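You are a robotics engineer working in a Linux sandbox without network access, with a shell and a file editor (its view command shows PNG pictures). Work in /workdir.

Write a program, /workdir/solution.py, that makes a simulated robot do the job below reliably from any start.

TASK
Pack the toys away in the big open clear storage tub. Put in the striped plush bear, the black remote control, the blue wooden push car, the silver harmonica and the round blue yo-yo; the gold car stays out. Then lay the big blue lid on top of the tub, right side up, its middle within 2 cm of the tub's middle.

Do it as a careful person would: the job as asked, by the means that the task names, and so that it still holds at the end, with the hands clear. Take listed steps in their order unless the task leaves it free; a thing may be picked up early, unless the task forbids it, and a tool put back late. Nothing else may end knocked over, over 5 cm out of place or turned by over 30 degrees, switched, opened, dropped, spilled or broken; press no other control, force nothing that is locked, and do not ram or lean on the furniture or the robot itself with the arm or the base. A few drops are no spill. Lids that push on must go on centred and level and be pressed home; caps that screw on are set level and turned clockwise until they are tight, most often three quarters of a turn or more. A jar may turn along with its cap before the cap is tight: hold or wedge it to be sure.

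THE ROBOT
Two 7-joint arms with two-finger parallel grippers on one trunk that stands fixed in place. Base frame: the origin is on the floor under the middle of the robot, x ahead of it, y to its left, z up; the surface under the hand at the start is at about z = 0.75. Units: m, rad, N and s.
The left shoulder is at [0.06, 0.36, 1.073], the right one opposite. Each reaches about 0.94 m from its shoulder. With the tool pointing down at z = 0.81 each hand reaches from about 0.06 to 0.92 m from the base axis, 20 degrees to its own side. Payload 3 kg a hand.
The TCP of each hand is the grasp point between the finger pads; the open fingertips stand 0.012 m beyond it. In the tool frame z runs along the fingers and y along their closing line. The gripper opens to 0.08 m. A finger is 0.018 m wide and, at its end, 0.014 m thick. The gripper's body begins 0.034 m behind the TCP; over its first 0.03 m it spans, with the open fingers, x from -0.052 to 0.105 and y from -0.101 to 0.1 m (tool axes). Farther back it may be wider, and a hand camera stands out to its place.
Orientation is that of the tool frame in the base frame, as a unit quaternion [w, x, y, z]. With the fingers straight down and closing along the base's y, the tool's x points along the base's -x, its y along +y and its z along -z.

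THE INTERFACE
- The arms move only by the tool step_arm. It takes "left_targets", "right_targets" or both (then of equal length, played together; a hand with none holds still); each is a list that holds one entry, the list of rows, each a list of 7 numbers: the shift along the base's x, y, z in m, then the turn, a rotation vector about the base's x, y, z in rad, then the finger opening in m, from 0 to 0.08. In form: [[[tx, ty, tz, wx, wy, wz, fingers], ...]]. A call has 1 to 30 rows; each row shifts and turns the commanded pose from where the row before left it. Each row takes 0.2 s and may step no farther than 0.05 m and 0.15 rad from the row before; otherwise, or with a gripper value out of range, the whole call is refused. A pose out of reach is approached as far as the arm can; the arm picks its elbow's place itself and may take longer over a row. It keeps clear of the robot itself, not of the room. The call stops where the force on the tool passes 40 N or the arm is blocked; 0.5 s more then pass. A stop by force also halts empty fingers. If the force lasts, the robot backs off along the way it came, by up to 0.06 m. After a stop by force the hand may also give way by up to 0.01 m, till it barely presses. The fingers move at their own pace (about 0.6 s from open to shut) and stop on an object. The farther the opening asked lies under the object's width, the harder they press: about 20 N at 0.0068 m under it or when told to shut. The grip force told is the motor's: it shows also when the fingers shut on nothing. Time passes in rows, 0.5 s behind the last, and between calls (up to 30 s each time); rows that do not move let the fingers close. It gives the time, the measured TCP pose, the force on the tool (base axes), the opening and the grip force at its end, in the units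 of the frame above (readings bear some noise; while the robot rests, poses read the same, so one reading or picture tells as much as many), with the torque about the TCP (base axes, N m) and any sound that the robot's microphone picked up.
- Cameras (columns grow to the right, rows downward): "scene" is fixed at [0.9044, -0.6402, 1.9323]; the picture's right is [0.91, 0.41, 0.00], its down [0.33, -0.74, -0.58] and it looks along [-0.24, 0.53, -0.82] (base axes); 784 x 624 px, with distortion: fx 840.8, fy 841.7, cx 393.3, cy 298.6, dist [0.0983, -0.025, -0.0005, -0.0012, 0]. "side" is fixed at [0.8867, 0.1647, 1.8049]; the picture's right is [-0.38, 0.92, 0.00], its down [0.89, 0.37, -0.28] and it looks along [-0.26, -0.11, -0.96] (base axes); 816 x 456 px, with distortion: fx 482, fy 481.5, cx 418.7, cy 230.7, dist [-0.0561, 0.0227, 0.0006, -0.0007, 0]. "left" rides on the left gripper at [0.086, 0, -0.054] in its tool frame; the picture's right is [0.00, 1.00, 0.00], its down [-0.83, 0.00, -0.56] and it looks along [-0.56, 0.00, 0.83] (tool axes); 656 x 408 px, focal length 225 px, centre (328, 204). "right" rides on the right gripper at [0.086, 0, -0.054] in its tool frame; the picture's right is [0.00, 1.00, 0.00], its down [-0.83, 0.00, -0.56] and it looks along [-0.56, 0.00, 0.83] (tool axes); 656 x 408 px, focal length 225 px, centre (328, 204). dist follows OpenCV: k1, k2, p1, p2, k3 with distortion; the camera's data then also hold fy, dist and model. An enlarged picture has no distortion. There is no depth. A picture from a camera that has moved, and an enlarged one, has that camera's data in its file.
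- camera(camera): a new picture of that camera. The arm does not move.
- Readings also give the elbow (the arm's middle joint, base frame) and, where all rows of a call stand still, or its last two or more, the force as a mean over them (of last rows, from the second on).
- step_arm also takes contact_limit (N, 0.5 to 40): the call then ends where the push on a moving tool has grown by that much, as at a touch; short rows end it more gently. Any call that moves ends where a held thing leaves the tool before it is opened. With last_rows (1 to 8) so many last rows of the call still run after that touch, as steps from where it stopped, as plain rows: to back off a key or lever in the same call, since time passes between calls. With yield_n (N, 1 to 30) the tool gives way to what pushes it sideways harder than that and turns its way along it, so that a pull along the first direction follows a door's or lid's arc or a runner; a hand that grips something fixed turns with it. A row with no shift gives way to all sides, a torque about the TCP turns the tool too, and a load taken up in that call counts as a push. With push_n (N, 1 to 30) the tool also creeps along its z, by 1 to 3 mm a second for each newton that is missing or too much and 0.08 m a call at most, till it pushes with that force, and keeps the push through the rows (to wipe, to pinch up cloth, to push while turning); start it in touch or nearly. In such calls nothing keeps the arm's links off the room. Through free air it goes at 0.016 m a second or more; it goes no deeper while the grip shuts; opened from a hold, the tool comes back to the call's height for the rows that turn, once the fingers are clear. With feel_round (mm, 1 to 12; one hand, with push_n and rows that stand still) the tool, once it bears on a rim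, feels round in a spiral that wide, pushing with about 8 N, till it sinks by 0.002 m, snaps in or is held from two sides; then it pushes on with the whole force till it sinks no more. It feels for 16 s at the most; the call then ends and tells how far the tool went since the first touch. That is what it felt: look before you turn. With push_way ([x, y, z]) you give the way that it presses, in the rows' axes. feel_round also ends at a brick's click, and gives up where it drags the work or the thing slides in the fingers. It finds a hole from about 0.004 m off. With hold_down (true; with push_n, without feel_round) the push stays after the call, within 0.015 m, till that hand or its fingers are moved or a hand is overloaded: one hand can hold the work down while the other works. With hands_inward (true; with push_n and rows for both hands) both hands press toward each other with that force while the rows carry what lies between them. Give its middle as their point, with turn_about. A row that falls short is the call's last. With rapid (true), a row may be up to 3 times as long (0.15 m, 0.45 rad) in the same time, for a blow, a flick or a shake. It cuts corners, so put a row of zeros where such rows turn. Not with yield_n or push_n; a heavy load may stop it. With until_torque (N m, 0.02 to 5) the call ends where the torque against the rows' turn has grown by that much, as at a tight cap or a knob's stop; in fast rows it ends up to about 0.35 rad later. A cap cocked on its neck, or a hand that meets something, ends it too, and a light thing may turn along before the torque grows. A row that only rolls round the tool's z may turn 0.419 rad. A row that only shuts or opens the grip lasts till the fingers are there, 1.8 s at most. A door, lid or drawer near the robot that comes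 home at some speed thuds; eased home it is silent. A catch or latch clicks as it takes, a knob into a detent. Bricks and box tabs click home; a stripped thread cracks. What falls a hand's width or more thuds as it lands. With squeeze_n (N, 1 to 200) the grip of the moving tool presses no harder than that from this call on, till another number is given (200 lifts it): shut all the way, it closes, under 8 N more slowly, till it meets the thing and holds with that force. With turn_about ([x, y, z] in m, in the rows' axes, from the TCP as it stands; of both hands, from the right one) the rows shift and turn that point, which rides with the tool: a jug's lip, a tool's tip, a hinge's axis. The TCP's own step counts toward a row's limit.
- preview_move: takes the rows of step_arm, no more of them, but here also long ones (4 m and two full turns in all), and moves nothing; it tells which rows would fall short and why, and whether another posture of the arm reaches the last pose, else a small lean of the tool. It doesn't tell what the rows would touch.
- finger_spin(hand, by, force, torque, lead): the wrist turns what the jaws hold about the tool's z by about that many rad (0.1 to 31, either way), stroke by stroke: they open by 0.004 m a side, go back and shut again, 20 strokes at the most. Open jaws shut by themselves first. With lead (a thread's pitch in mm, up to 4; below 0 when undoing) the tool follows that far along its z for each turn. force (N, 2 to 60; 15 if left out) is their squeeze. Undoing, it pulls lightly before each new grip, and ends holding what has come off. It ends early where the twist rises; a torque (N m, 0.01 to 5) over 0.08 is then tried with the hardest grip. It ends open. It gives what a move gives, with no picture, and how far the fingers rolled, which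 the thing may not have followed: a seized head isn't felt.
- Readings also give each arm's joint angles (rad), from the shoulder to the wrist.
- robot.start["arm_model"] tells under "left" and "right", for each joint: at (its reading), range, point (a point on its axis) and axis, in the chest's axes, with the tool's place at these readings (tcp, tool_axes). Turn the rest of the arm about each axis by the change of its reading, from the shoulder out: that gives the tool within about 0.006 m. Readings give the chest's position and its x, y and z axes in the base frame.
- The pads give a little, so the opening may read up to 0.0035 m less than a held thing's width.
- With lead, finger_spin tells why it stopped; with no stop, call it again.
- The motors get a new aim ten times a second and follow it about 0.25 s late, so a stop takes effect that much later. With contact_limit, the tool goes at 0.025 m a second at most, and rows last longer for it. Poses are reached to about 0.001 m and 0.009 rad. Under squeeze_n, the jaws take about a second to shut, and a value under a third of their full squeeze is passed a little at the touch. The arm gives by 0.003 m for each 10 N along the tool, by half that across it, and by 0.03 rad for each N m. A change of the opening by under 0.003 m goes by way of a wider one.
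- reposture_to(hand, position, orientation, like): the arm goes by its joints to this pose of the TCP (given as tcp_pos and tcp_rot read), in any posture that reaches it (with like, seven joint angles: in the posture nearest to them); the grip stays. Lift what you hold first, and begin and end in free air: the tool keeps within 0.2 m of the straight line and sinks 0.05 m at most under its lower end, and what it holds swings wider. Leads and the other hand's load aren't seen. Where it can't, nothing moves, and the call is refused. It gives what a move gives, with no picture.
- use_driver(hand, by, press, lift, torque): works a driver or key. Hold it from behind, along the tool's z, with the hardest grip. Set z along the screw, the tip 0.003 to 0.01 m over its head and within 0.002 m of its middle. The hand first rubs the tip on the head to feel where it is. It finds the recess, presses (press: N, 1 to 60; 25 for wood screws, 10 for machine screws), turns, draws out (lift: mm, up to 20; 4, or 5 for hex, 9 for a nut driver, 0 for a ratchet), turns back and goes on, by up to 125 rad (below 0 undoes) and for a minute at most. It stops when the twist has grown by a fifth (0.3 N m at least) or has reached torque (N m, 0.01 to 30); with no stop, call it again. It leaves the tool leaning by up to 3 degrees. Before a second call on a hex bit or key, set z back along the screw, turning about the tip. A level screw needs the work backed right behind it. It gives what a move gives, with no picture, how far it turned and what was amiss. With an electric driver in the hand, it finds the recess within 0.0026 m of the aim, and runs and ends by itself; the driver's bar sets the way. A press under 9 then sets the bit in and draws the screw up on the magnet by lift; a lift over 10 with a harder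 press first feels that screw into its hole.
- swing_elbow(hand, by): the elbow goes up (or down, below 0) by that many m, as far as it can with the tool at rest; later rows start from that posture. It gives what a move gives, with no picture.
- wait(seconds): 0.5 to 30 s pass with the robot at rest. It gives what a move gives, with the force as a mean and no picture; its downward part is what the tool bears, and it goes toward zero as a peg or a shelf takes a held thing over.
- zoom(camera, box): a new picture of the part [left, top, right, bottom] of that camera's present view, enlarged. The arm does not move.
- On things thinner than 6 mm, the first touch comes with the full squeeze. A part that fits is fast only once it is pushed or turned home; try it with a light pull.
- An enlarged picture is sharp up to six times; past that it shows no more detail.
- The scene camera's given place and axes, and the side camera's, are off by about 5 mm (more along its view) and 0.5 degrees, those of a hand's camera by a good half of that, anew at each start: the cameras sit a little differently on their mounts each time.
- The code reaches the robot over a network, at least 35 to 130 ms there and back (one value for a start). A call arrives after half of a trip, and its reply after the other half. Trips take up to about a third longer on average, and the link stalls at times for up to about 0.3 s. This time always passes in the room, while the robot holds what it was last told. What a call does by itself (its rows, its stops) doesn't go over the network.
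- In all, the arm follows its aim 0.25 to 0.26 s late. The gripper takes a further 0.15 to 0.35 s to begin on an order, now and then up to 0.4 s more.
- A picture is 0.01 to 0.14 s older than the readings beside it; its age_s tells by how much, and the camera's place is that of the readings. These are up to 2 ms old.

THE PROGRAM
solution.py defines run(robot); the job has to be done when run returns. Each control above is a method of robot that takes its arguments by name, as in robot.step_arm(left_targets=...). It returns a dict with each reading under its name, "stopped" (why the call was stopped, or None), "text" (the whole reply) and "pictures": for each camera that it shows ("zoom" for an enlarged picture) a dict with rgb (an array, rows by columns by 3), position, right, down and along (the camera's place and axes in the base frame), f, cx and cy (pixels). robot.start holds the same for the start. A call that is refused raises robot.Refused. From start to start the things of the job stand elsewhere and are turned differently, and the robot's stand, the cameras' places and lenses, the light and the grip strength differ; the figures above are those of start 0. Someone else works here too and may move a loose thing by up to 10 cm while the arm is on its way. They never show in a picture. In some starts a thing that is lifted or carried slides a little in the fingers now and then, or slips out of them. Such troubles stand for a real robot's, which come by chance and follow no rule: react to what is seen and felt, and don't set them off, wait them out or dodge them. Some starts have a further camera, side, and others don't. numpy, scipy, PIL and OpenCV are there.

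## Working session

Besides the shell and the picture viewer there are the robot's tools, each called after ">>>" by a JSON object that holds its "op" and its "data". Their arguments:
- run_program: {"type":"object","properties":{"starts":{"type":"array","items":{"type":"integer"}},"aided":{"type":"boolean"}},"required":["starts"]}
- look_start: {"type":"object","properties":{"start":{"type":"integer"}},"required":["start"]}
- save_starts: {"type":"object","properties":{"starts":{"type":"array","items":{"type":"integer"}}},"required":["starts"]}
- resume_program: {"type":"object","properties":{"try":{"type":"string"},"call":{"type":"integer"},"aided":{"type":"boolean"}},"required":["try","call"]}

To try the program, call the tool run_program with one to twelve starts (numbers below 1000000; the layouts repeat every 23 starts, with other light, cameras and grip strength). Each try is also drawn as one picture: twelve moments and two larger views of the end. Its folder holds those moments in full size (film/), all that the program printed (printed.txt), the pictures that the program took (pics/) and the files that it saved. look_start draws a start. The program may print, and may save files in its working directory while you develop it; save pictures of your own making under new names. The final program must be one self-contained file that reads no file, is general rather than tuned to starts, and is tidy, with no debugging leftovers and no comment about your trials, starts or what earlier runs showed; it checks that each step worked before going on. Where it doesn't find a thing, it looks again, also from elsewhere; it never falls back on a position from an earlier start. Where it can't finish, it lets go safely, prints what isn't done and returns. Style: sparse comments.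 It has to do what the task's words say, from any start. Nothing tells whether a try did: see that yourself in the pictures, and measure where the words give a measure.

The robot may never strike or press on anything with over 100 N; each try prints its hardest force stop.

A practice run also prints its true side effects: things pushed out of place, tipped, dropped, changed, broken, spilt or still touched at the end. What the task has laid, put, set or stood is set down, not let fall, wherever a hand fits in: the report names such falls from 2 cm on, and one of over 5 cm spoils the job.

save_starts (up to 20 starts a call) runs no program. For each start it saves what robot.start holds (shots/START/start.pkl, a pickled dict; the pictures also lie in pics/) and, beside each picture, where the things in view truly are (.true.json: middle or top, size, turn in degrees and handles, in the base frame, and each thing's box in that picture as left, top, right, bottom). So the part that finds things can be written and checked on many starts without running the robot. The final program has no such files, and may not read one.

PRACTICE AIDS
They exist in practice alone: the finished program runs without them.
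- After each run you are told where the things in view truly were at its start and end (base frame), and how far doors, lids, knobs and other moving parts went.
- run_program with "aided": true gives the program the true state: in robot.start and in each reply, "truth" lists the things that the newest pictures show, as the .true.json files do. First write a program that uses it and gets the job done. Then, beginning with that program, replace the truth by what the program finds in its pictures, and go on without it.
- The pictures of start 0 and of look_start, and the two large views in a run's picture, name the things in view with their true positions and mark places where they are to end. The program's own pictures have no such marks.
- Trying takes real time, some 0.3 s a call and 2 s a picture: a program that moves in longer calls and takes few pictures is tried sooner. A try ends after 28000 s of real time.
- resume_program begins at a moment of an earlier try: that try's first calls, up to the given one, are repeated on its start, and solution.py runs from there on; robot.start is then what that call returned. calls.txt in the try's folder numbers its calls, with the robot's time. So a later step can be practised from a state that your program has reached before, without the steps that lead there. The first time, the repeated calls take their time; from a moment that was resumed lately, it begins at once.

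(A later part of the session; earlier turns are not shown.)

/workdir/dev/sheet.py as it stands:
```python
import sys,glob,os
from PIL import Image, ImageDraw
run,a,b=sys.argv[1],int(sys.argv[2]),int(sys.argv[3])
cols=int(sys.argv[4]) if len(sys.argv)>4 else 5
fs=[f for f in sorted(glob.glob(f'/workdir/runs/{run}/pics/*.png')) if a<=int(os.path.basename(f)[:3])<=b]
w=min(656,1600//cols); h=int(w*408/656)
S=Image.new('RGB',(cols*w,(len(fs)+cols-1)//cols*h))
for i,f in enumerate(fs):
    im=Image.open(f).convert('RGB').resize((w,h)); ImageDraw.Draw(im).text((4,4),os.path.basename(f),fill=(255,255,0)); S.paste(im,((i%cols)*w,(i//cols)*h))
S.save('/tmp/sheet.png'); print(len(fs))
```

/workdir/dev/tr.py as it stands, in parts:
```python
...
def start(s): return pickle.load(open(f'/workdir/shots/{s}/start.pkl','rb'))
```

View /workdir/runs/070_start387/film.png

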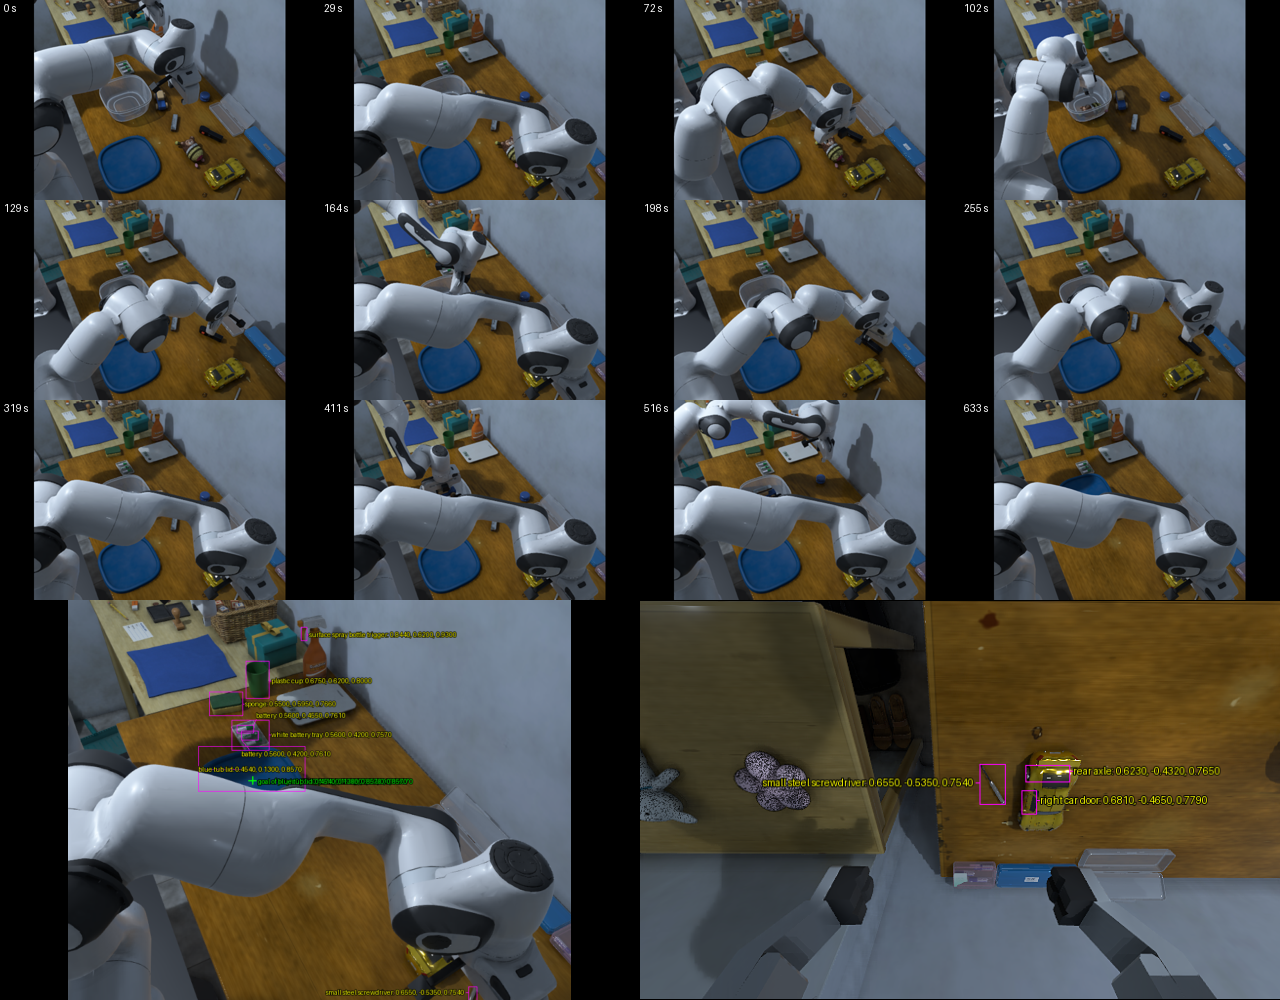

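```bash
cd /workdir; ls runs/070_start387/pics | grep png | sed -n 15,42p | tr '\n' ' '; python3 dev/sheet.py 070_start387 19 37 4; sed -n 1,400p src/c_plan.py
```

```text
025_right.png 027_right.png 031_left.png 034_left.png 038_right.png 042_right.png 046_right.png 058_left.png 061_left.png 068_right.png 071_right.png 081_right.png 084_right.png 088_left.png 090_left.png 105_right.png 108_right.png 111_left.png 114_left.png 117_right.png 121_left.png 123_left.png 127_right.png 130_right.png 135_right.png 148_left.png 150_left.png 156_right.png 5


# ---------------------------------------------------------------- planning

CELL = 0.002
CORNER = np.array([0.0, -1.0])
GRID = np.stack(np.meshgrid(np.arange(680), np.arange(1000), indexing="ij"), -1) * CELL + CORNER


def disc(radius):
    return cv2.getStructuringElement(cv2.MORPH_ELLIPSE, (2 * int(round(radius)) + 1,) * 2)


def squircle_norm(pose, points, power=3.08):
    local = (points - pose[:2, 3]) @ pose[:2, :2]
    return (np.abs(local) ** power).sum(-1) ** (1 / power)


class Relief:
    """Heights over the table on a fine grid; all that is under a height counts as solid."""

    def __init__(self, z=None):
        self.z = np.zeros(GRID.shape[:2], np.float32) if z is None else z.astype(np.float32)

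    def __or__(self, other):
        return Relief(np.maximum(self.z, other.z))

    def index(self, points):
        cells = np.rint((points[..., :2] - CORNER) / CELL).astype(np.int32)
        return cells[..., 0] * self.z.shape[1] + cells[..., 1]

    def at(self, points):
        return self.z.take(self.index(points), mode="clip")

    def with_thing(self, thing):
        points = apply(thing.pose, thing.shape.skin)
        z = np.zeros_like(self.z)
        np.maximum.at(z.reshape(-1), self.index(points) % z.size, points[:, 2] - TABLE)
        return self | Relief(cv2.morphologyEx(z, cv2.MORPH_CLOSE, disc(2)))

    def with_tub(self, tub):
        i, j = ((tub[:2, 3] - CORNER) / CELL).astype(int)
        window = np.s_[max(0, i - 80):i + 80, max(0, j - 80):j + 80]
        norm = squircle_norm(tub, GRID[window])
        z = np.zeros_like(self.z)
        z[window] = np.clip((norm - TUB_WALL) / TUB_TAPER, TUB_FLOOR, TUB_HEIGHT) * (norm < TUB_RIM + 0.003)
        return self | Relief(z)

    def grown(self, margin):
        return Relief(cv2.dilate(self.z, disc(margin / CELL)))

    def overlap(self, points):
        """How far the deepest of these points lies under the relief."""
        return (self.at(points) + TABLE - points[:, 2]).max()

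    def sweep(self, points, move):
        return max(self.overlap(points + part * move * (1, 1, 0)) for part in np.linspace(0.07, 1, 14))

    def hurdle(self, points, move):
        """How far the points that are clear now must rise to stay clear along this level move."""
        return self.sweep(points[self.at(points) + TABLE < points[:, 2] + 0.001], move)

    def landing(self, offsets, spots):
        """The height at which a cloud of points, lowered at each spot, first touches."""
        index = self.index(spots)[:, None] + self.index(offsets[:, :2] + CORNER)
        return (self.z.take(index, mode="clip") - offsets[:, 2].astype(np.float32)).max(1)


@dataclass
class Grasp:
    side: str
    tool: np.ndarray
    held: np.ndarray
    grip: Grip
    opening: float
    cost: float


@dataclass
class Stow:
    tool: np.ndarray
    rest: np.ndarray
    fall: float
    cost: float


# The arm picks its own posture, so the forearm may hang this much lower than reckoned.
SAG = 0.02


def forearm_skin(side, tool):
    """Points round the wrist joint and the forearm, which holds it from the inner side."""
    wrist = wrist_of(side, tool, 0.2)
    inward = SIDES[side] * unit(np.cross(wrist - tool[:3, 3], tool[:3, 2]))
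    back = SHOULDER[side] + 0.2 * UP - wrist
    back = unit(back - inward * (back @ inward))
    frame = shift(*wrist)
    frame[:3, :3] = np.column_stack([back, np.cross(inward, back), inward])
    rings = [squircle(radius, z, 24, 2) for z, radius in zip(np.linspace(-0.055, 0.125, 10), [0.04] + [0.05] * 8 + [0.035])]
    rings += [squircle(0.047, d, 24, 2)[:, ::-1] + (0, 0, 0.08 - 0.35 * d) for d in np.arange(0.02, 0.24, 0.015)]
    return apply(frame, np.vstack(rings))


def repeats(tool, tried, within=0.012):
    return sum(gap(tool, old) < within and np.abs(tool - old)[:3, :3].max() < 0.2 for old in tried)


def approaches(toy, thing):
    """The reachable tool poses for each grip, with how the thing then sits in the hand and a cost for leaning."""
    shape = thing.shape
    turns = np.arange(0, 360, 10) if shape.round else (0, 180)
    rolls = (0, 8, -8) if shape.round else (0, 8, -8, 16, -16, 24, -24)
    skews = (0,) if shape.round or toy.soft else (0, 15, -15)
    pitches = [0] + [s * pitch for pitch in (8, 16, 24, 30, 34, 38, 42, 46) for s in (1, -1)]
    for half_turn, roll, skew, pitch in product(turns, rolls, skews, pitches):
        lying = thing.pose @ turn(z=half_turn * DEG) if shape.round else thing.pose
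        pitched = turn(y=pitch * DEG) @ DOWN
        attitude = turn(z=skew * DEG) @ turn(x=roll * DEG) @ pitched
        cost = abs(pitch) / 16 + abs(roll) / (16 if toy.soft else 5) + abs(skew) / 5
        sides = list(SIDES)
        for grip in shape.grips:
            square = shift(grip.x, grip.y, grip.z) @ turn(z=0 if shape.round else grip.angle + half_turn * DEG)
            tool = lying @ square @ attitude
            for side in [side for side in sides if reachable(side, tool)]:
                # A hard thing squares itself to the pads as they shut.
                held = np.linalg.inv(square @ (attitude if toy.soft else pitched))
                yield Grasp(side, tool, held, grip, OPEN, cost + grip.risk + 0.6 * (not reachable(side, tool, 0.006)))
                if shape.round:
                    sides.remove(side)


def grasps(toy, thing, others, tried):
    """The ways to grip a thing from above, the plainest and roomiest first."""
    own = Relief().with_thing(thing)
    tight, roomy = others.grown(0.003), others.grown(0.012)
    sole = apply(thing.pose, thing.shape.sole)
    wedged = max(0, tight.overlap(sole))
    found = []
    for grasp in approaches(toy, thing):
        options = []
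        for slack, slack_cost in ((0.024, 0.0), (0.012, 0.7)):
            opening = min(OPEN, grasp.grip.width + slack)
            hand = apply(grasp.tool, hand_skin(opening))
            if own.overlap(hand) <= (0.012 if toy.soft else -0.001) and hand[:, 2].min() > TABLE + 0.002:
                squeeze = 600 * max(0, tight.overlap(hand) + 0.002) + min(1, 100 * max(0, roomy.overlap(hand) + 0.003))
                options.append((slack_cost + squeeze, opening))
        if options:
            cost, opening = min(options)
            squared = np.c_[apply(grasp.tool @ grasp.held, thing.shape.sole)[:, :2], sole[:, 2]]
            cost += 300 * max(0, tight.overlap(squared) - wedged)
            graze = roomy.overlap(forearm_skin(grasp.side, grasp.tool))
            cost += 600 * max(0, graze) + 200 * max(0, graze + SAG / 2) + repeats(grasp.tool, tried)
            found.append(replace(grasp, opening=opening, cost=grasp.cost + cost))
    return sorted(found, key=lambda grasp: grasp.cost)


def release_opening(toy, grip):
    return min(OPEN, grip.width + (0.008 if toy.soft else 0.007))


def berths(toy, tub, packed):
    """The toy's place in those turns and mirrorings of the packing pattern that best agree with what is in the tub.

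    The harmonica's is on the remote, or on the car's roof if it would press the remote's keys.
    """
    if toy is HARMONICA and CAR in packed and any(thing.shape.keys_take_load for thing in packed.values()):
        return [packed[CAR].pose @ shift(CABIN)]
    frames = [tub @ turn(z=k * np.pi / 2) @ np.diag([mirror, 1.0, 1.0, 1.0])
              for k, mirror in product(range(4), (1, -1))]
    misfit = np.array([sum(gap(frame @ shift(*other.berth), thing.pose) for other, thing in packed.items())
                       for frame in frames])
    return [frame @ shift(*toy.berth) for frame, off in zip(frames, misfit) if off < misfit.min() + 0.02]


class Packer:
    """Finds where a held toy can be set down in the tub: low, steady, and with room for the hand."""

    def __init__(self, tub, packed, margin=0.0):
        self.tub, self.packed = tub, packed
        walls, hard, soft = Relief().with_tub(tub), Relief(), Relief()
        for toy, thing in packed.items():
            if toy.soft:
                soft = soft.with_thing(thing)
            else:
                hard = hard.with_thing(thing)
        self.ground = walls | hard | soft
        self.padded = walls.grown(0.004 + margin) | hard.grown(0.002 + margin / 2) | soft
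        squashed = Relief(cv2.erode(soft.z, disc(2)) - 0.008)
        self.snug = walls.grown(0.002 + margin) | hard.grown(0.002 + margin / 2) | squashed
        steps = np.arange(-0.072, 0.073, 0.004)
        spots = np.stack(np.meshgrid(steps, steps), -1).reshape(-1, 2) + np.rint(tub[:2, 3] / CELL) * CELL
        self.spots = spots[squircle_norm(tub, spots) < 0.072]

    def best(self, toy, shape, grasp):
        """Try the toy's berth with ample room round the hand, then with little, then the whole tub."""
        step = 30 if shape.round else 90
        stow = self.search(toy, shape, grasp, self.padded, 0.022, step)
        if not stow or stow.cost > 0.03:
            stow = self.search(toy, shape, grasp, self.snug, 0.022, step, stow)
        if not stow or stow.cost > 0.04:
            stow = self.search(toy, shape, grasp, self.padded, 1.0, 22.5, stow)
        return stow

    def search(self, toy, shape, grasp, bounds, stray, yaw_step, best=None):
        hand = hand_skin(release_opening(toy, grasp.grip))
        to_tool = shift(*-shape.middle) @ np.linalg.inv(grasp.held)
        rolls = (0, 15, -15, 24, -24, 30, -30, 36, -36) if toy.soft else (0, 7, -7, 14, -14)
        pitches = (0, 10, -10, 20, -20, 30, -30) if shape.round else (0, 8, -8)
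        quarters = [(shape.sole[:, 0] * a > 0.004) & (shape.sole[:, 1] * b > 0.003)
                    for a, b in product((1, -1), repeat=2)]
        bed = self.ground if toy.soft else bounds
        pull = 1.5 if toy.soft else 0.5
        # A round toy slides off a perch.
        gravity = 1.0 if shape.round else 0.3
        places = berths(toy, self.tub, self.packed)
        for yaw in yaw_of(self.tub) + np.arange(0, 360, yaw_step) * DEG:
            off = np.min([np.linalg.norm(self.spots - place[:2, 3], axis=1)
                          + (0 if shape.round else 0.04 * abs(wrap(yaw - yaw_of(place), np.pi)))
                          for place in places], 0)
            spots, off = self.spots[off < stray], off[off < stray]
            if not len(spots):
                continue
            sole = apply(turn(z=yaw), shape.sole)
            props = np.array([self.ground.landing(sole[quarter], spots) for quarter in quarters])
            rest, wobble = props.mean(0), np.ptp(props, axis=0)
            top = props.max(0) + shape.height + 0.3 * wobble
            base = gravity * rest + 0.5 * wobble + pull * off + 10 * np.maximum(0, top - HEADROOM)
            for roll, pitch in product(rolls, pitches):
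                tilt_cost = (abs(roll) * (0.2 if toy.soft else 1) + abs(pitch)) * 0.0003
                keep = np.flatnonzero(base + tilt_cost < (best.cost if best else 1.0))
                if not len(keep):
                    continue
                attitude = turn(z=yaw) @ turn(y=pitch * DEG) @ turn(x=roll * DEG)
                cloud = apply(attitude @ to_tool, hand)
                cloud = cloud[cloud[:, 2] < TUB_HEIGHT - shape.middle[2]]
                height = np.maximum(bounds.landing(cloud, spots[keep]) + 0.001,
                                    bed.landing(apply(attitude, shape.sole - shape.middle), spots[keep]))
                fall = np.maximum(0, height - shape.middle[2] - rest[keep])
                cost = base[keep] + tilt_cost + fall + 2 * np.maximum(0, fall - 0.015)
                for i in np.argsort(cost)[:6]:
                    if best and cost[i] >= best.cost:
                        break
                    tool = shift(*spots[keep[i]], TABLE + height[i]) @ attitude @ to_tool
                    if (reachable(grasp.side, tool, 0.006) and reachable(grasp.side, shift(z=0.17) @ tool, 0.003)
                            and self.padded.overlap(forearm_skin(grasp.side, tool)) < -SAG):
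                        best = Stow(tool, on_table(*spots[keep[i]], yaw, rest[keep[i]]), fall[i], cost[i])
                        break
        return best


def plan_stow(toy, thing, options, packer):
    """The grasp that gives the best pick and set-down together, with that set-down."""
    best, stows = None, {}
    for grasp in options:
        if (best and grasp.cost > best[0] - 0.3) or len(stows) >= 24:
            break
        key = (grasp.side, np.round(grasp.held, 3).tobytes())
        if grasp.grip.risk or key in stows:
            continue
        stow = stows[key] = packer.best(toy, thing.shape, grasp)
        if stow and (best is None or grasp.cost + 100 * stow.cost < best[0]):
            best = (grasp.cost + 100 * stow.cost, grasp, stow)
    return best and best[1:]


def clearings(thing, others, tub):
    """Moves of all directions and lengths to free places that are easy to pick from, with their costs, the best first."""
    sole = apply(thing.pose, thing.shape.sole) - thing.pose[:3, 3]
    spots = GRID[::5, ::5].reshape(-1, 2)
    way = np.linalg.norm(spots - thing.pose[:2, 3], axis=1)
    spots, way = spots[way < 0.3], way[way < 0.3]
    cost = 4 * way + 1000 * others.grown(0.012).landing(sole, spots) + 30 * others.grown(0.034).landing(sole, spots)
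    cost += 30 * np.maximum(0, 0.245 - squircle_norm(tub, spots)) + 100 * (spots[:, 0] < 0.42)
    stretch = {side: np.linalg.norm(spots - SHOULDER[side][:2], axis=1) for side in SIDES}
    packers = [side for side in SIDES if np.linalg.norm(tub[:2, 3] - SHOULDER[side][:2]) < 0.78] or SIDES
    cost += 40 * np.maximum(0, np.min([stretch[side] for side in packers], 0) - 0.775)
    ranked = np.argsort(cost)[:np.count_nonzero(cost < 8)]
    sector = np.arctan2(*(spots - thing.pose[:2, 3]).T) // (15 * DEG) + 100 * np.digitize(way, (0.02, 0.05, 0.09, 0.15))
    choice = ranked[np.sort(np.unique(sector[ranked], return_index=True)[1])]
    return [(np.append(spots[i], TABLE) - thing.pose[:3, 3], cost[i]) for i in choice]


def plan_draw(thing, options, others, tub):
    """A grasp, a move to a clearing, and the lift needed on the way there."""
    near, moves = others.grown(0.012), clearings(thing, others, tub)
    best = None
    for grasp in options[:12]:
        body = np.vstack([apply(grasp.tool, hand_skin(grasp.opening)), apply(thing.pose, thing.shape.sole)])
        before = forearm_skin(grasp.side, grasp.tool)
        for move, cost in moves:
            if best and grasp.cost + cost > best[0]:
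                break
            tool = shift(*move) @ grasp.tool
            if not reachable(grasp.side, tool):
                continue
            after = forearm_skin(grasp.side, tool)
            clash = max(0, near.overlap(apply(tool, hand_skin(grasp.opening))), near.overlap(after) + SAG)
            hurdle = max(near.hurdle(body, move), others.hurdle(body, move))
            for relief in (near, others):
                graze = relief.sweep(np.vstack([before, after - move]), move)
                if graze > relief.overlap(before) + 0.003:
                    hurdle = max(hurdle, graze + SAG)
            lift = 0.0015 if hurdle < 0.001 else hurdle + 0.015 / (1 + grasp.grip.risk)
            total = grasp.cost + cost + 600 * clash + (10 + 8 * grasp.grip.risk ** 2) * lift
            if lift < 0.14 and (best is None or total < best[0]):
                best = (total, grasp, move, lift)
    return best and best[1:]


# The fingertips come and go this far along the tool, which takes them under the tub's overhang.
PORCH = shift(z=-0.03)


def unsheltered(tub, points):
    """Those points that are not in the nook under the tub's overhang."""
    height, norm = points[:, 2] - TABLE, squircle_norm(tub, points[:, :2])
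    return points[(height > 0.08) | (norm < TUB_WALL + 0.004 + TUB_TAPER * height) | (norm > TUB_RIM + 0.01)]


def presses(toy, thing, others, tub, tried):
    """The ways for the shut fingertips to bear on a thing, the plainest and roomiest first."""
    shape, own = thing.shape, Relief().with_thing(thing)
    tight, roomy = others.grown(0.003), others.grown(0.012)
    found = []
    for x, yaw, pitch in product(shape.perches, np.arange(0, 360, 10) * DEG, (0, 15, -15, 30, -30, 42, -42, 52, -52)):
        spot = apply(thing.pose @ turn(z=yaw * shape.round), (x, 0, shape.height))
        attitude = turn(y=pitch * DEG) @ DOWN @ shift(0.009 * np.sign(pitch), 0, -0.012)
        tool = on_table(*spot[:2], yaw_of(thing.pose) + yaw, own.at(spot)) @ attitude
        sides, hand = [side for side in SIDES if reachable(side, tool)], apply(tool, hand_skin(0.0))
        if not sides or own.overlap(hand) > (0.02 if toy.soft else 0.005):
            continue
        cost = 4 + abs(pitch) / 16 + 1.5 * abs(x) / shape.hull[:, 0].max() + 2 * repeats(tool, tried)
        cost += 600 * max(0, tight.overlap(np.vstack([unsheltered(tub, hand), apply(tool @ PORCH, hand_skin(0.0))])) + 0.002)
        cost += min(1, 100 * max(0, roomy.overlap(hand) + 0.003))
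        for side in sides:
            if roomy.overlap(forearm_skin(side, tool)) < -2 * SAG:
                found.append(Grasp(side, tool, np.linalg.inv(tool) @ thing.pose, Grip(x, shape.height, 0.0), 0.0, cost))
    return sorted(found, key=lambda press: press.cost)


def plan_drag(toy, thing, others, tub, tried):
    """For a thing that there is no room to grip: a press on it, and a level move that slides it to a clearing."""
    tight, roomy = others.grown(0.003), others.grown(0.012)
    sole, grip = apply(thing.pose, thing.shape.sole), thing.shape.grips[0]
    picker = apply(thing.pose @ shift(grip.x, grip.y, grip.z) @ DOWN, hand_skin(OPEN))
    moves = [(move * (1, 1, 0), cost + 40 * max(0, roomy.overlap(picker + move)) + 20 * max(0, roomy.hurdle(sole, move)))
             for move, cost in clearings(thing, others, tub)
             if np.linalg.norm(move[:2]) > 0.03 and tight.hurdle(sole, move) < 0.001]
    best = None
    for press in presses(toy, thing, others, tub, tried)[:80]:
        hand, offset = apply(press.tool, hand_skin(0.0)), apply(press.tool, (0, 0, 0.004)) - thing.middle
        for move, cost in moves:
            tool, total = shift(*move) @ press.tool, press.cost + cost
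            if best and total > best[0] or offset @ unit(move) > toy.lead or not reachable(press.side, tool):
                continue
            total += 600 * max(0, tight.hurdle(hand, move), tight.overlap(hand + move))
            forearm = np.vstack([forearm_skin(press.side, press.tool), forearm_skin(press.side, tool) - move])
            if (best is None or total < best[0]) and roomy.sweep(forearm, move) < -2 * SAG:
                best = (total, replace(press, cost=total - cost), move)
    return best and best[1:]


def sagging(held):
    """How the lid sits in the hand, roughly, once it hangs by the pinched edge."""
    edge = np.linalg.inv(held)[:3, 3]
    return held @ shift(*edge) @ turn(*10 * DEG * unit(np.cross(edge, UP))) @ shift(*-edge)


def plan_lid(lid, tub, others, tried):
    """A grasp on the lid's bead, and the lid's pose on the tub."""
    near = others.grown(0.012)
    grip, opening = Grip(0.0, 0.015, 0.016, y=LID_BEAD, leeway=0.009), 0.04
    plans = []
    for side, edge, half_turn, quarter, pitch in product(SIDES, range(4), (0, np.pi), range(4), (0, 0.2, -0.2, 0.4, -0.4)):
        pinch = turn(z=edge * np.pi / 2) @ shift(0, grip.y, grip.z + 0.01 * abs(pitch)) @ turn(z=half_turn) @ turn(y=pitch) @ DOWN
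        seat = shift(z=LID_SEAT) @ turn(z=quarter * np.pi / 2)
        goal = tub @ seat
        tools = [lid @ pinch, goal @ pinch]
        if not all(reachable(side, shift(z=dz) @ tool, 0.01) for tool in tools for dz in (0, 0.1)):
            continue
        outer = [SIDES[side] * (tool[1, 3] - thing[1, 3]) / LID_BEAD for tool, thing in zip(tools, (lid, goal))]
        cost = abs(wrap(yaw_of(goal) - yaw_of(lid))) - 0.5 * outer[1] - 0.2 * outer[0] + repeats(tools[0], tried, 0.06)
        cost += 0.2 * sum(abs(lean_and_yaw(side, tool)[2]) for tool in tools)
        cost += 5 * abs(pitch) + 20 * (1 + tools[0][2, 2])
        cost += 600 * max(0, near.overlap(apply(tools[0], hand_skin(opening))), near.overlap(forearm_skin(side, tools[0])) + SAG)
        # The height of a leaning lid is known only roughly, so the fingers feel on down for it.
        raised = tools[0][2, 3] - pinch[2, 3] - TABLE
        extra = raised if raised < 0.02 else 0.005
        deep = replace(grip, leeway=grip.leeway + max(extra, 0))
        plans.append((Grasp(side, shift(z=-extra) @ tools[0], np.linalg.inv(pinch), deep, opening, cost), seat))
    if not plans:
        raise Halt("no hand reaches both the lid and the tub")
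    return min(plans, key=lambda plan: plan[0].cost)
```

View /tmp/sheet.png

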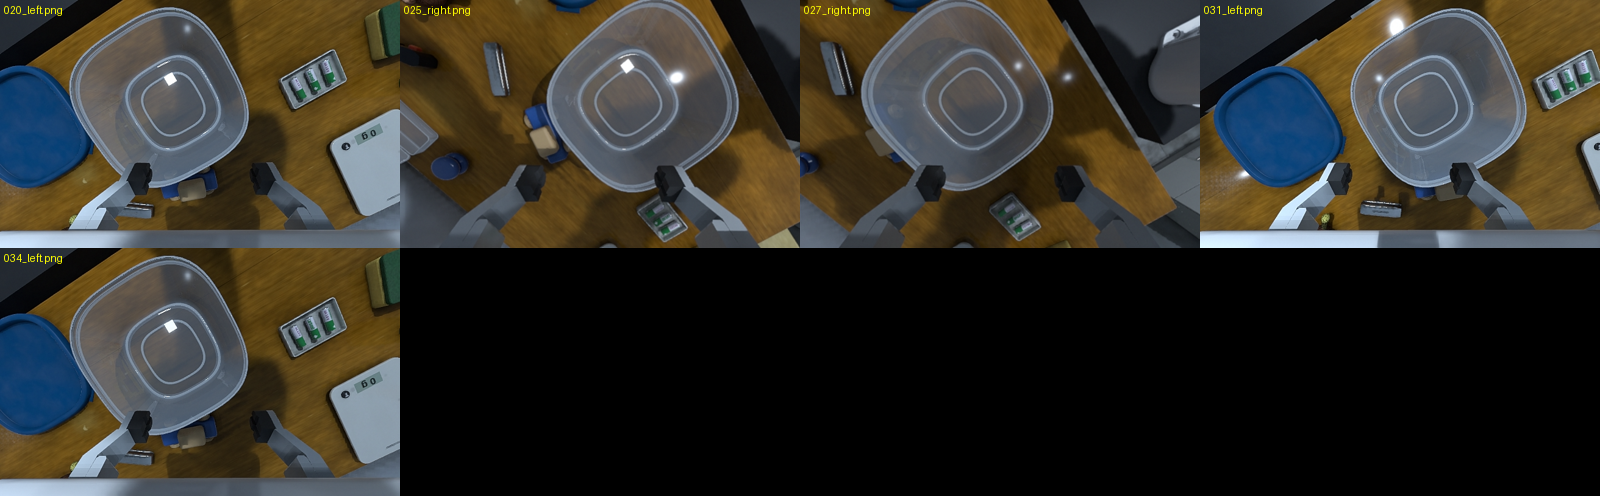

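```bash
cd /workdir; python3 dev/sheet.py 070_start387 68 150 4; sed -n 1,217p src/b_models.py
```

```text
18


# ---------------------------------------------------------------- shapes

def box_skin(centre, half, step):
    axes = [np.linspace(-1, 1, max(2, int(np.ceil(2 * h / step)) + 1)) for h in half]
    grid = np.stack(np.meshgrid(*axes), -1).reshape(-1, 3)
    return grid[np.abs(grid).max(1) == 1] * half + centre


def block(centre, half, powers=(10, 10), axis=2):
    """Points on a superellipsoid, which ranges from a ball (powers 2, 2) over a drum to a box."""
    cube = box_skin(np.zeros(3), half, 0.003) / half
    a, b, c = np.abs(np.roll(cube, 2 - axis, 1)).T
    n, m = powers
    return cube / (((a ** n + b ** n) ** (m / n) + c ** m) ** (1 / m))[:, None] * half + centre


# The upright flanks of glossy things mirror the table, so they have colours of their own.
GLOSSY = {"black": "black flank", "steel": "steel flank"}
KEYS = ("orange", "black flank")


class Part:
    """A convex piece of one colour."""

    def __init__(self, colour, skin):
        self.colour, self.skin = colour, skin
        self.low, self.high = skin.min(0), skin.max(0)
        ways = box_skin(np.zeros(3), np.ones(3), 0.2)
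        self.hull = skin[np.unique((skin @ ways.T).argmax(0))]


@dataclass(frozen=True)
class Grip:
    """Where the TCP goes on a thing, the width there and the closing line's turn. A risky grip only draws it nearer."""
    x: float
    z: float
    width: float
    angle: float = 0.0
    y: float = 0.0
    risk: float = 0.0
    leeway: float = 0.007


def underside(points, cell):
    points = points[np.argsort(points[:, 2])]
    return points[np.unique(np.round(points[:, :2] / cell), axis=0, return_index=True)[1]]


class Shape:
    """A thing in one way of lying: x along it, the origin under its middle.

    The first part bears the others. Perches are places along x where a fingertip may bear on it.
    The period is the turn, in degrees, after which it looks the same.
    """

    def __init__(self, pieces, grips=(), perches=(0.0,), roll=0, period=360):
        pieces = [(colour, apply(turn(x=roll * DEG), skin)) for colour, skin in pieces]
        body = np.vstack([skin for colour, skin in pieces if colour not in KEYS])
        low, high = body.min(0), body.max(0)
        self.parts = []
        for colour, skin in pieces:
            skin = skin - (0, (low[1] + high[1]) / 2, low[2])
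            if colour in GLOSSY:
                self.parts += [Part(colour, skin[skin[:, 2] > skin[:, 2].max() - 0.005]), Part(GLOSSY[colour], skin)]
            else:
                self.parts.append(Part(colour, skin))
        self.grips, self.perches, self.period, self.round = grips, perches, period, period == 0
        self.skin = np.vstack([part.skin for part in self.parts])
        self.hull = np.vstack([part.hull for part in self.parts])
        self.height = high[2] - low[2]
        self.middle = np.array([0, 0, self.height / 2])
        self.sole = underside(self.skin, 0.005)
        self.keys_take_load = np.ptp(self.skin[:, 2]) > self.height + 0.002


@dataclass(eq=False)
class Item:
    """The first shape is the usual one. The berth is along and across the tub, with the bear's wall below 0.

    The lead is how far ahead of its middle a fingertip can drag it without its tipping or rolling.
    """
    name: str
    shapes: list
    berth: tuple = ()
    soft: bool = False
    lead: float = np.inf


def bear_shapes():
    body = block((0.002, 0, 0.0315), (0.052, 0.035, 0.0315), (2, 3), 0)
    pieces = []
    for colour, start, end in (("white", -0.0065, 0.005), ("fur", -1, -0.0065), ("wool", 0.005, 1)):
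        band = body[(body[:, 0] > start - 0.003) & (body[:, 0] < end + 0.003)]
        pieces.append((colour, np.clip(band, (start, -1, -1), (end, 1, 1))))
    grips = [Grip(x, 0.038, 0.066, risk=2 * (x != 0)) for x in (0.0, -0.025, 0.025)]
    return [Shape(pieces, grips, (-0.04, 0.04))]


def remote_shapes():
    """Its keys are on one face of its front half, and no finger may come on that face or its opposite."""
    pieces = [("black", block((-0.037, 0, 0.0155), (0.023, 0.0145, 0.0155), (4, 20))),
              ("black", block((0.022, 0, 0.0155), (0.037, 0.012, 0.014))),
              ("orange", block((-0.032, -0.0158, 0.0165), (0.008, 0.0027, 0.007))),
              ("black flank", block((-0.002, -0.0138, 0.0165), (0.007, 0.0027, 0.007)))]
    rear = [Grip(0.024, 0.022, 0.024), Grip(0.046, 0.022, 0.024, risk=2)]
    past_keys = [replace(grip, width=0.029) for grip in rear] + [Grip(-0.037, 0.022, 0.031, risk=3)]
    return ([Shape(pieces, rear, (0.0, -0.024, 0.024, -0.044, 0.046), roll) for roll in (0, 180)]
            + [Shape(pieces, past_keys, (0.03, 0.048), roll) for roll in (90, -90)])


CABIN = -0.009


def car_shapes():
    pieces = [("blue", block((0, 0, 0.024), (0.0625, 0.02, 0.015))),
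              ("tan", block((CABIN, 0, 0.0505), (0.0285, 0.018, 0.0115), (8, 8)))]
    pieces += [("tan", block((x, y, 0.016), (0.016, 0.005, 0.016), (2, 10), 1))
               for x, y in product((-0.038, 0.038), (-0.026, 0.026))]
    upright = [Grip(-0.002, 0.054, 0.037), Grip(CABIN, 0.055, 0.057, np.pi / 2)]
    upright += [Grip(CABIN, 0.058, 0.057, np.pi / 2, y, 2 + 60 * abs(y)) for y in (-0.018, -0.009, 0.009, 0.018)]
    upright += [Grip(x, 0.058, 0.037, risk=2) for x in (-0.03, 0.013)]
    upright += [Grip(x, 0.032, 0.062, risk=2) for x in (-0.044, 0.044)]
    shapes = [Shape(pieces, upright, (-0.053, 0.045))]
    for s in (1, -1):
        ends = [Grip(x, 0.046, 0.039, y=s * 0.0115, risk=2) for x in (-0.05, 0.042)]
        shapes.append(Shape(pieces, [Grip(0.0, 0.042, 0.053, y=-s * 0.0045)] + ends, roll=s * 90))
    ends = [Grip(x, 0.048, 0.062, risk=2) for x in (-0.04, 0.04)]
    return shapes + [Shape(pieces, [Grip(0.0, 0.044, 0.04)] + ends, roll=180)]


def harmonica_shapes():
    pieces = [("steel", block((0, 0, 0.0105), (0.051, 0.014, 0.0105), (20, 10)))]
    perches = (0.0, -0.022, 0.022, -0.042, 0.042)
    return [Shape(pieces, [Grip(x, z, width, risk=2 * (x != 0)) for x in (0.0, -0.034, 0.034)], perches, roll, 180)
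            for roll, z, width in ((0, 0.018, 0.028), (90, 0.021, 0.022))]


def yoyo_shapes():
    pieces = [("blue", block((0, 0, z), (0.0275, 0.0275, 0.0085), (2, 3))) for z in (0.0085, 0.0275)]
    # Pinched too far short of its middle, it squirts away.
    flat = [Grip(x, 0.029, 0.055, risk=risk, leeway=min(0.007, 0.0195 - x))
            for x, risk in ((0.0, 0), (0.006, 2), (0.01, 2.6), (0.013, 3.6), (0.0145, 4.8), (0.016, 6.5), (0.0175, 10))]
    on_edge = [Grip(0.0, 0.036, 0.036)] + [Grip(x, 0.036, 0.036, risk=2) for x in (-0.014, 0.014)]
    return [Shape(pieces, flat, (0.0, 0.008, 0.014, 0.019), period=0), Shape(pieces, on_edge, roll=90, period=180)]


BEAR = Item("plush bear", bear_shapes(), (0.0, -0.062), soft=True, lead=-0.038)
REMOTE = Item("remote control", remote_shapes(), (-0.034, 0.006))
CAR = Item("push car", car_shapes(), (-0.014, 0.057))
HARMONICA = Item("harmonica", harmonica_shapes(), (-0.036, 0.006))
YOYO = Item("yo-yo", yoyo_shapes(), (0.058, -0.006), lead=0.005)
TOYS = (BEAR, REMOTE, CAR, HARMONICA, YOYO)

TUB_RIM, TUB_HEIGHT, TUB_FLOOR = 0.1205, 0.108, 0.004
TUB_WALL, TUB_TAPER = 0.0975, 0.182
HEADROOM = 0.096
LID_BEAD, LID_SEAT = 0.1212, 0.100


def squircle(half, z, count=96, power=3.08):
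    angle = np.linspace(0, 2 * np.pi, count, endpoint=False)
    c, s = np.cos(angle), np.sin(angle)
    radius = half / (np.abs(c) ** power + np.abs(s) ** power) ** (1 / power)
    return np.column_stack([radius * c, radius * s, np.full(count, z)])


TUB = Shape([("milky", np.vstack([squircle(0.099, 0), squircle(0.123, TUB_HEIGHT)]))])
LID_RINGS = (0.1269, 0), (0.1259, 0.0115), (0.122, 0.014), (0.117, 0.014), (0.112, 0.014)
LID_SHAPE = Shape([("azure", np.vstack([squircle(half, z, 160) for half, z in LID_RINGS]))], period=90)
LID = Item("lid", [LID_SHAPE])

# Sections of a finger: tool z, and how far its two faces lie outside the pad.
FINGER = ((0.012, 0, 0.014), (0.004, 0, 0.015), (-0.006, 0, 0.016), (-0.015, 0.01, 0.021), (-0.025, 0.01, 0.026))


@lru_cache(maxsize=None)
def hand_skin(opening):
    """Points on the fingers, the gripper's body, its camera and the wrist, in the tool frame."""
    lens = shift(0.0925, 0, -0.066) @ turn(y=-34 * DEG)
    stalk = shift(0.055, 0, -0.086) @ turn(y=-20 * DEG)
    skins = [box_skin((0, 0, -0.073), (0.021, 0.1, 0.038), 0.008),
             box_skin((0, 0, -0.085), (0.031, 0.05, 0.025), 0.012),
             box_skin((-0.038, 0, -0.066), (0.014, 0.016, 0.02), 0.008),
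             apply(lens, box_skin((0, 0, 0), (0.012, 0.012, 0.012), 0.008)),
             apply(stalk, box_skin((0, 0, 0), (0.03, 0.005, 0.005), 0.008)),
             box_skin((0, -0.06, -0.135), (0.025, 0.03, 0.02), 0.015)]
    skins += [squircle(0.046, z, 24, 2) for z in np.arange(-0.25, -0.11, 0.015)]
    for s in (-1, 1):
        for z, inner, outer in FINGER:
            centre = (0, s * (opening + inner + outer) / 2, z)
            skins.append(box_skin(centre, (0.0095, (outer - inner) / 2, 0), 0.005))
    return np.unique(np.vstack(skins), axis=0)


@dataclass
class Sighting:
    shape: Shape
    pose: np.ndarray
    score: float = 0.0

    @property
    def middle(self):
        return apply(self.pose, self.shape.middle)

    @property
    def tilt(self):
        return np.arccos(min(1, self.pose[2, 2]))

    @property
    def bottom(self):
        return apply(self.pose, self.shape.hull)[:, 2].min()

    @property
    def top(self):
        return apply(self.pose, self.shape.hull)[:, 2].max()
```

View /tmp/sheet.png

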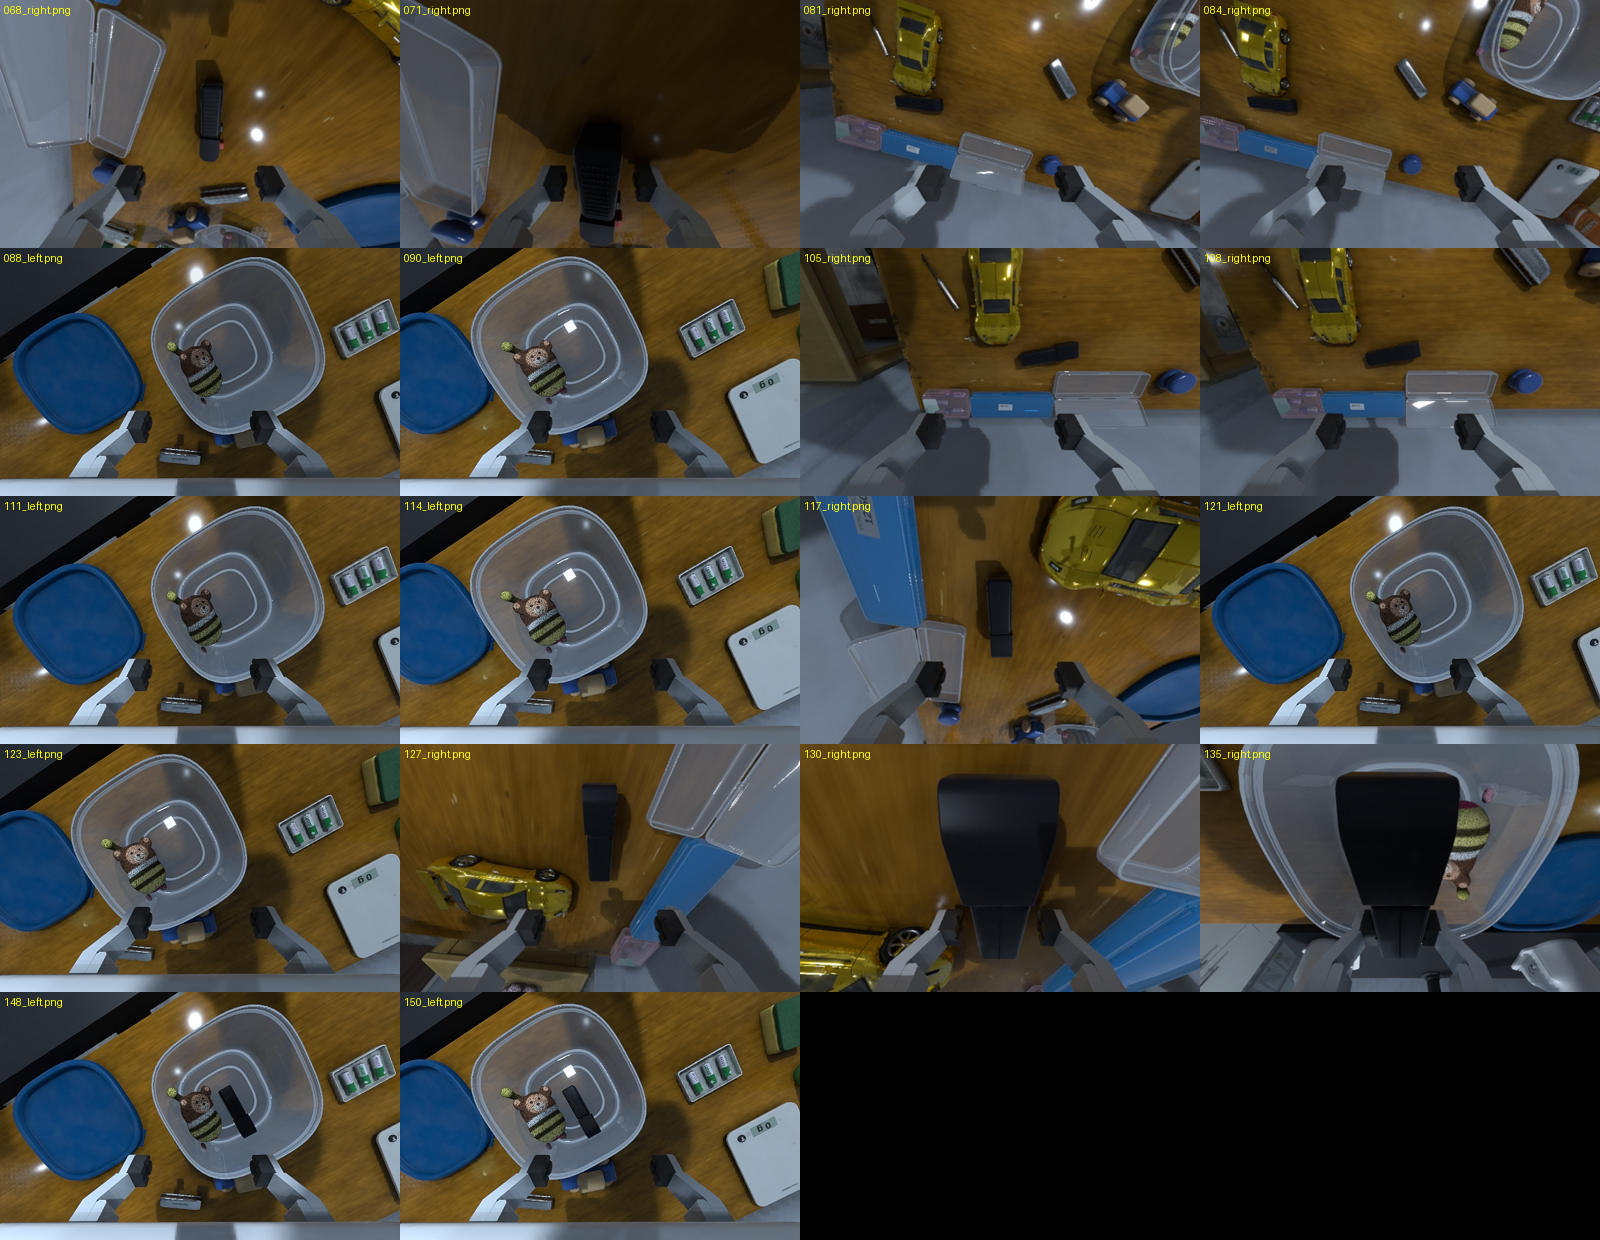

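```bash
cd /workdir; cat > solution.py <<'E'
def run(robot):
    print(robot.start["text"][:900])
    r = robot.camera(camera="scene")
    for t in r.get("truth", []):
        if any(k in str(t) for k in ("remote", "gold", "key")): print(t)
E
```

```text
(no output)
```

>>> {"op": "resume_program", "data": {"try": "070_start387", "call": 56, "aided": true}}

```text
start 387: the program ran to its end; ended at 137 s after 1 calls; force stops 0; side effects: remote is still touched; picture: runs/071_start387/film.png
truly, at the start (base frame, m): striped plush bear middle [0.609, -0.276, 0.78]; clear storage tub middle [0.454, 0.13, 0.804], turned -90.0 degrees; blue wooden push car middle [0.626, 0.071, 0.785], turned -108.0 degrees; black remote control middle [0.743, -0.233, 0.765], turned -60.0 degrees; yo-yo middle [0.855, -0.012, 0.768], turned 80.0 degrees; harmonica middle [0.622, -0.091, 0.76], turned 54.0 degrees; blue tub lid middle [0.334, -0.19, 0.757], turned -90.0 degrees; rear push car wheels middle [0.638, 0.107, 0.766], turned to 0.0 degrees (shut 0.0, open 360.0); orange forward key middle [0.712, -0.213, 0.767], slid to -0.0 (shut 0.0, open 0.002); black reverse key middle [0.73, -0.238, 0.766], slid to -0.0 (shut 0.0, open 0.002); left car door middle [0.685, -0.398, 0.779], turned to 0.0 degrees (shut 0.0, open 60.0); front push car wheels middle [0.614, 0.035, 0.766], turned to 0.0 degrees (shut 0.0, open 360.0); rear axle middle [0.628, -0.432, 0.765], turned to -0.0 degrees (shut 0.0, open 360.0); gold toy car middle [0.68, -0.431, 0.781], turned -89.0 degrees; battery middle [0.56, 0.385, 0.761], turned 3.0 degrees
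truly, at the end (base frame, m): striped plush bear middle [0.457, 0.062, 0.786]; clear storage tub middle [0.454, 0.13, 0.804], turned -90.0 degrees; blue wooden push car middle [0.626, 0.071, 0.785], turned -108.0 degrees; black remote control middle [0.742, -0.233, 0.767], turned -60.0 degrees; yo-yo middle [0.855, -0.012, 0.768], turned 80.0 degrees; harmonica middle [0.622, -0.091, 0.76], turned 54.0 degrees; blue tub lid middle [0.334, -0.19, 0.757], turned -90.0 degrees; black reverse key middle [0.729, -0.239, 0.766], slid to -0.0 (shut 0.0, open 0.002); orange forward key middle [0.712, -0.213, 0.766], slid to -0.0 (shut 0.0, open 0.002); clear pencil case middle [0.867, -0.186, 0.76], turned -90.0 degrees; left front wheel middle [0.732, -0.394, 0.765], turned to 0.0 degrees (shut 0.0, open 360.0); left car door middle [0.685, -0.398, 0.779], turned to 0.0 degrees (shut 0.0, open 60.0); clear pencil case lid middle [0.931, -0.186, 0.791], turned to 134.7 degrees (shut 0.0, open 110.0); gold toy car middle [0.68, -0.431, 0.781], turned -89.0 degrees; right front wheel middle [0.734, -0.467, 0.765], turned to 0.0 degrees (shut 0.0, open 360.0); rear axle middle [0.628, -0.432, 0.765], turned to -0.0 degrees (shut 0.0, open 360.0)
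truly, parts that move: rear push car wheels turns from 0 (shut) to 360 (open) degrees: 0 at the start, 0 to 0 on the way, 0 at the end; orange forward key slides from 0 (shut) to 2 (open) mm: -0 at the start, -0 to -0 on the way, -0 at the end; black reverse key slides from 0 (shut) to 2 (open) mm: -0 at the start, -0 to -0 on the way, -0 at the end; left car door turns from 0 (shut) to 60 (open) degrees: 0 at the start, 0 to 0 on the way, 0 at the end; front push car wheels turns from 0 (shut) to 360 (open) degrees: 0 at the start, 0 to 0 on the way, 0 at the end; rear axle turns from 0 (shut) to 360 (open) degrees: -0 at the start, -0 to -0 on the way, -0 at the end; left front wheel turns from 0 (shut) to 360 (open) degrees: 0 at the start, 0 to 0 on the way, 0 at the end; clear pencil case lid turns from 0 (shut) to 110 (open) degrees: 134.7 at the start, 134.7 to 134.7 on the way, 134.7 at the end
clock: 136.9
left_tcp_pos: [0.5209, 0.599, 1.0825]
left_tcp_rot: [-0.001, -0.002, 1.0, 0.0]
left_contact_force: [1.2, 0.7, -0.7]
left_mean force: [-0.04, 0.02, 0.03]
left_moment: [0.0, -0.01, -0.01]
left_width: 0.08
left_gripper_force: 0.1
left_joint angles: [-0.182, -0.096, -0.288, 2.145, -0.033, 1.089, -0.45]
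left_elbow: [0.1028, 0.3939, 1.3979]
right_tcp_pos: [0.7524, -0.2531, 0.7729]
right_tcp_rot: [-0.06, 0.865, -0.497, 0.033]
right_contact_force: [-1.0, 0.2, 1.2]
right_mean force: [0.08, -0.09, 0.58]
right_moment: [-0.11, -0.03, 0.03]
right_width: 0.025
right_gripper_force: 28.1
right_joint angles: [-0.072, 0.859, 0.239, 1.649, -0.23, 0.538, -1.831]
right_elbow: [0.3504, -0.3634, 1.2193]
right joints allow a turn about the tool's z of: [4.538, -2.094]
chest position: [-0.0002, -0.0, 1.073]
chest axes: [[1.0, 0.0, 0.0], [0.0, 1.0, 0.0], [0.0, 0.0, 1.0]]
{'name': 'black remote control', 'centre': [0.742, -0.233, 0.767], 'size': [0.118, 0.03, 0.031], 'yaw': -60.0, 'tilt': 6, 'foot_top_z': [0.75, 0.784]}
{'name': 'gold toy car', 'centre': [0.68, -0.431, 0.781], 'size': [0.085, 0.182, 0.049], 'yaw': -89.0, 'tilt': 0, 'foot_top_z': [0.756, 0.805]}
```

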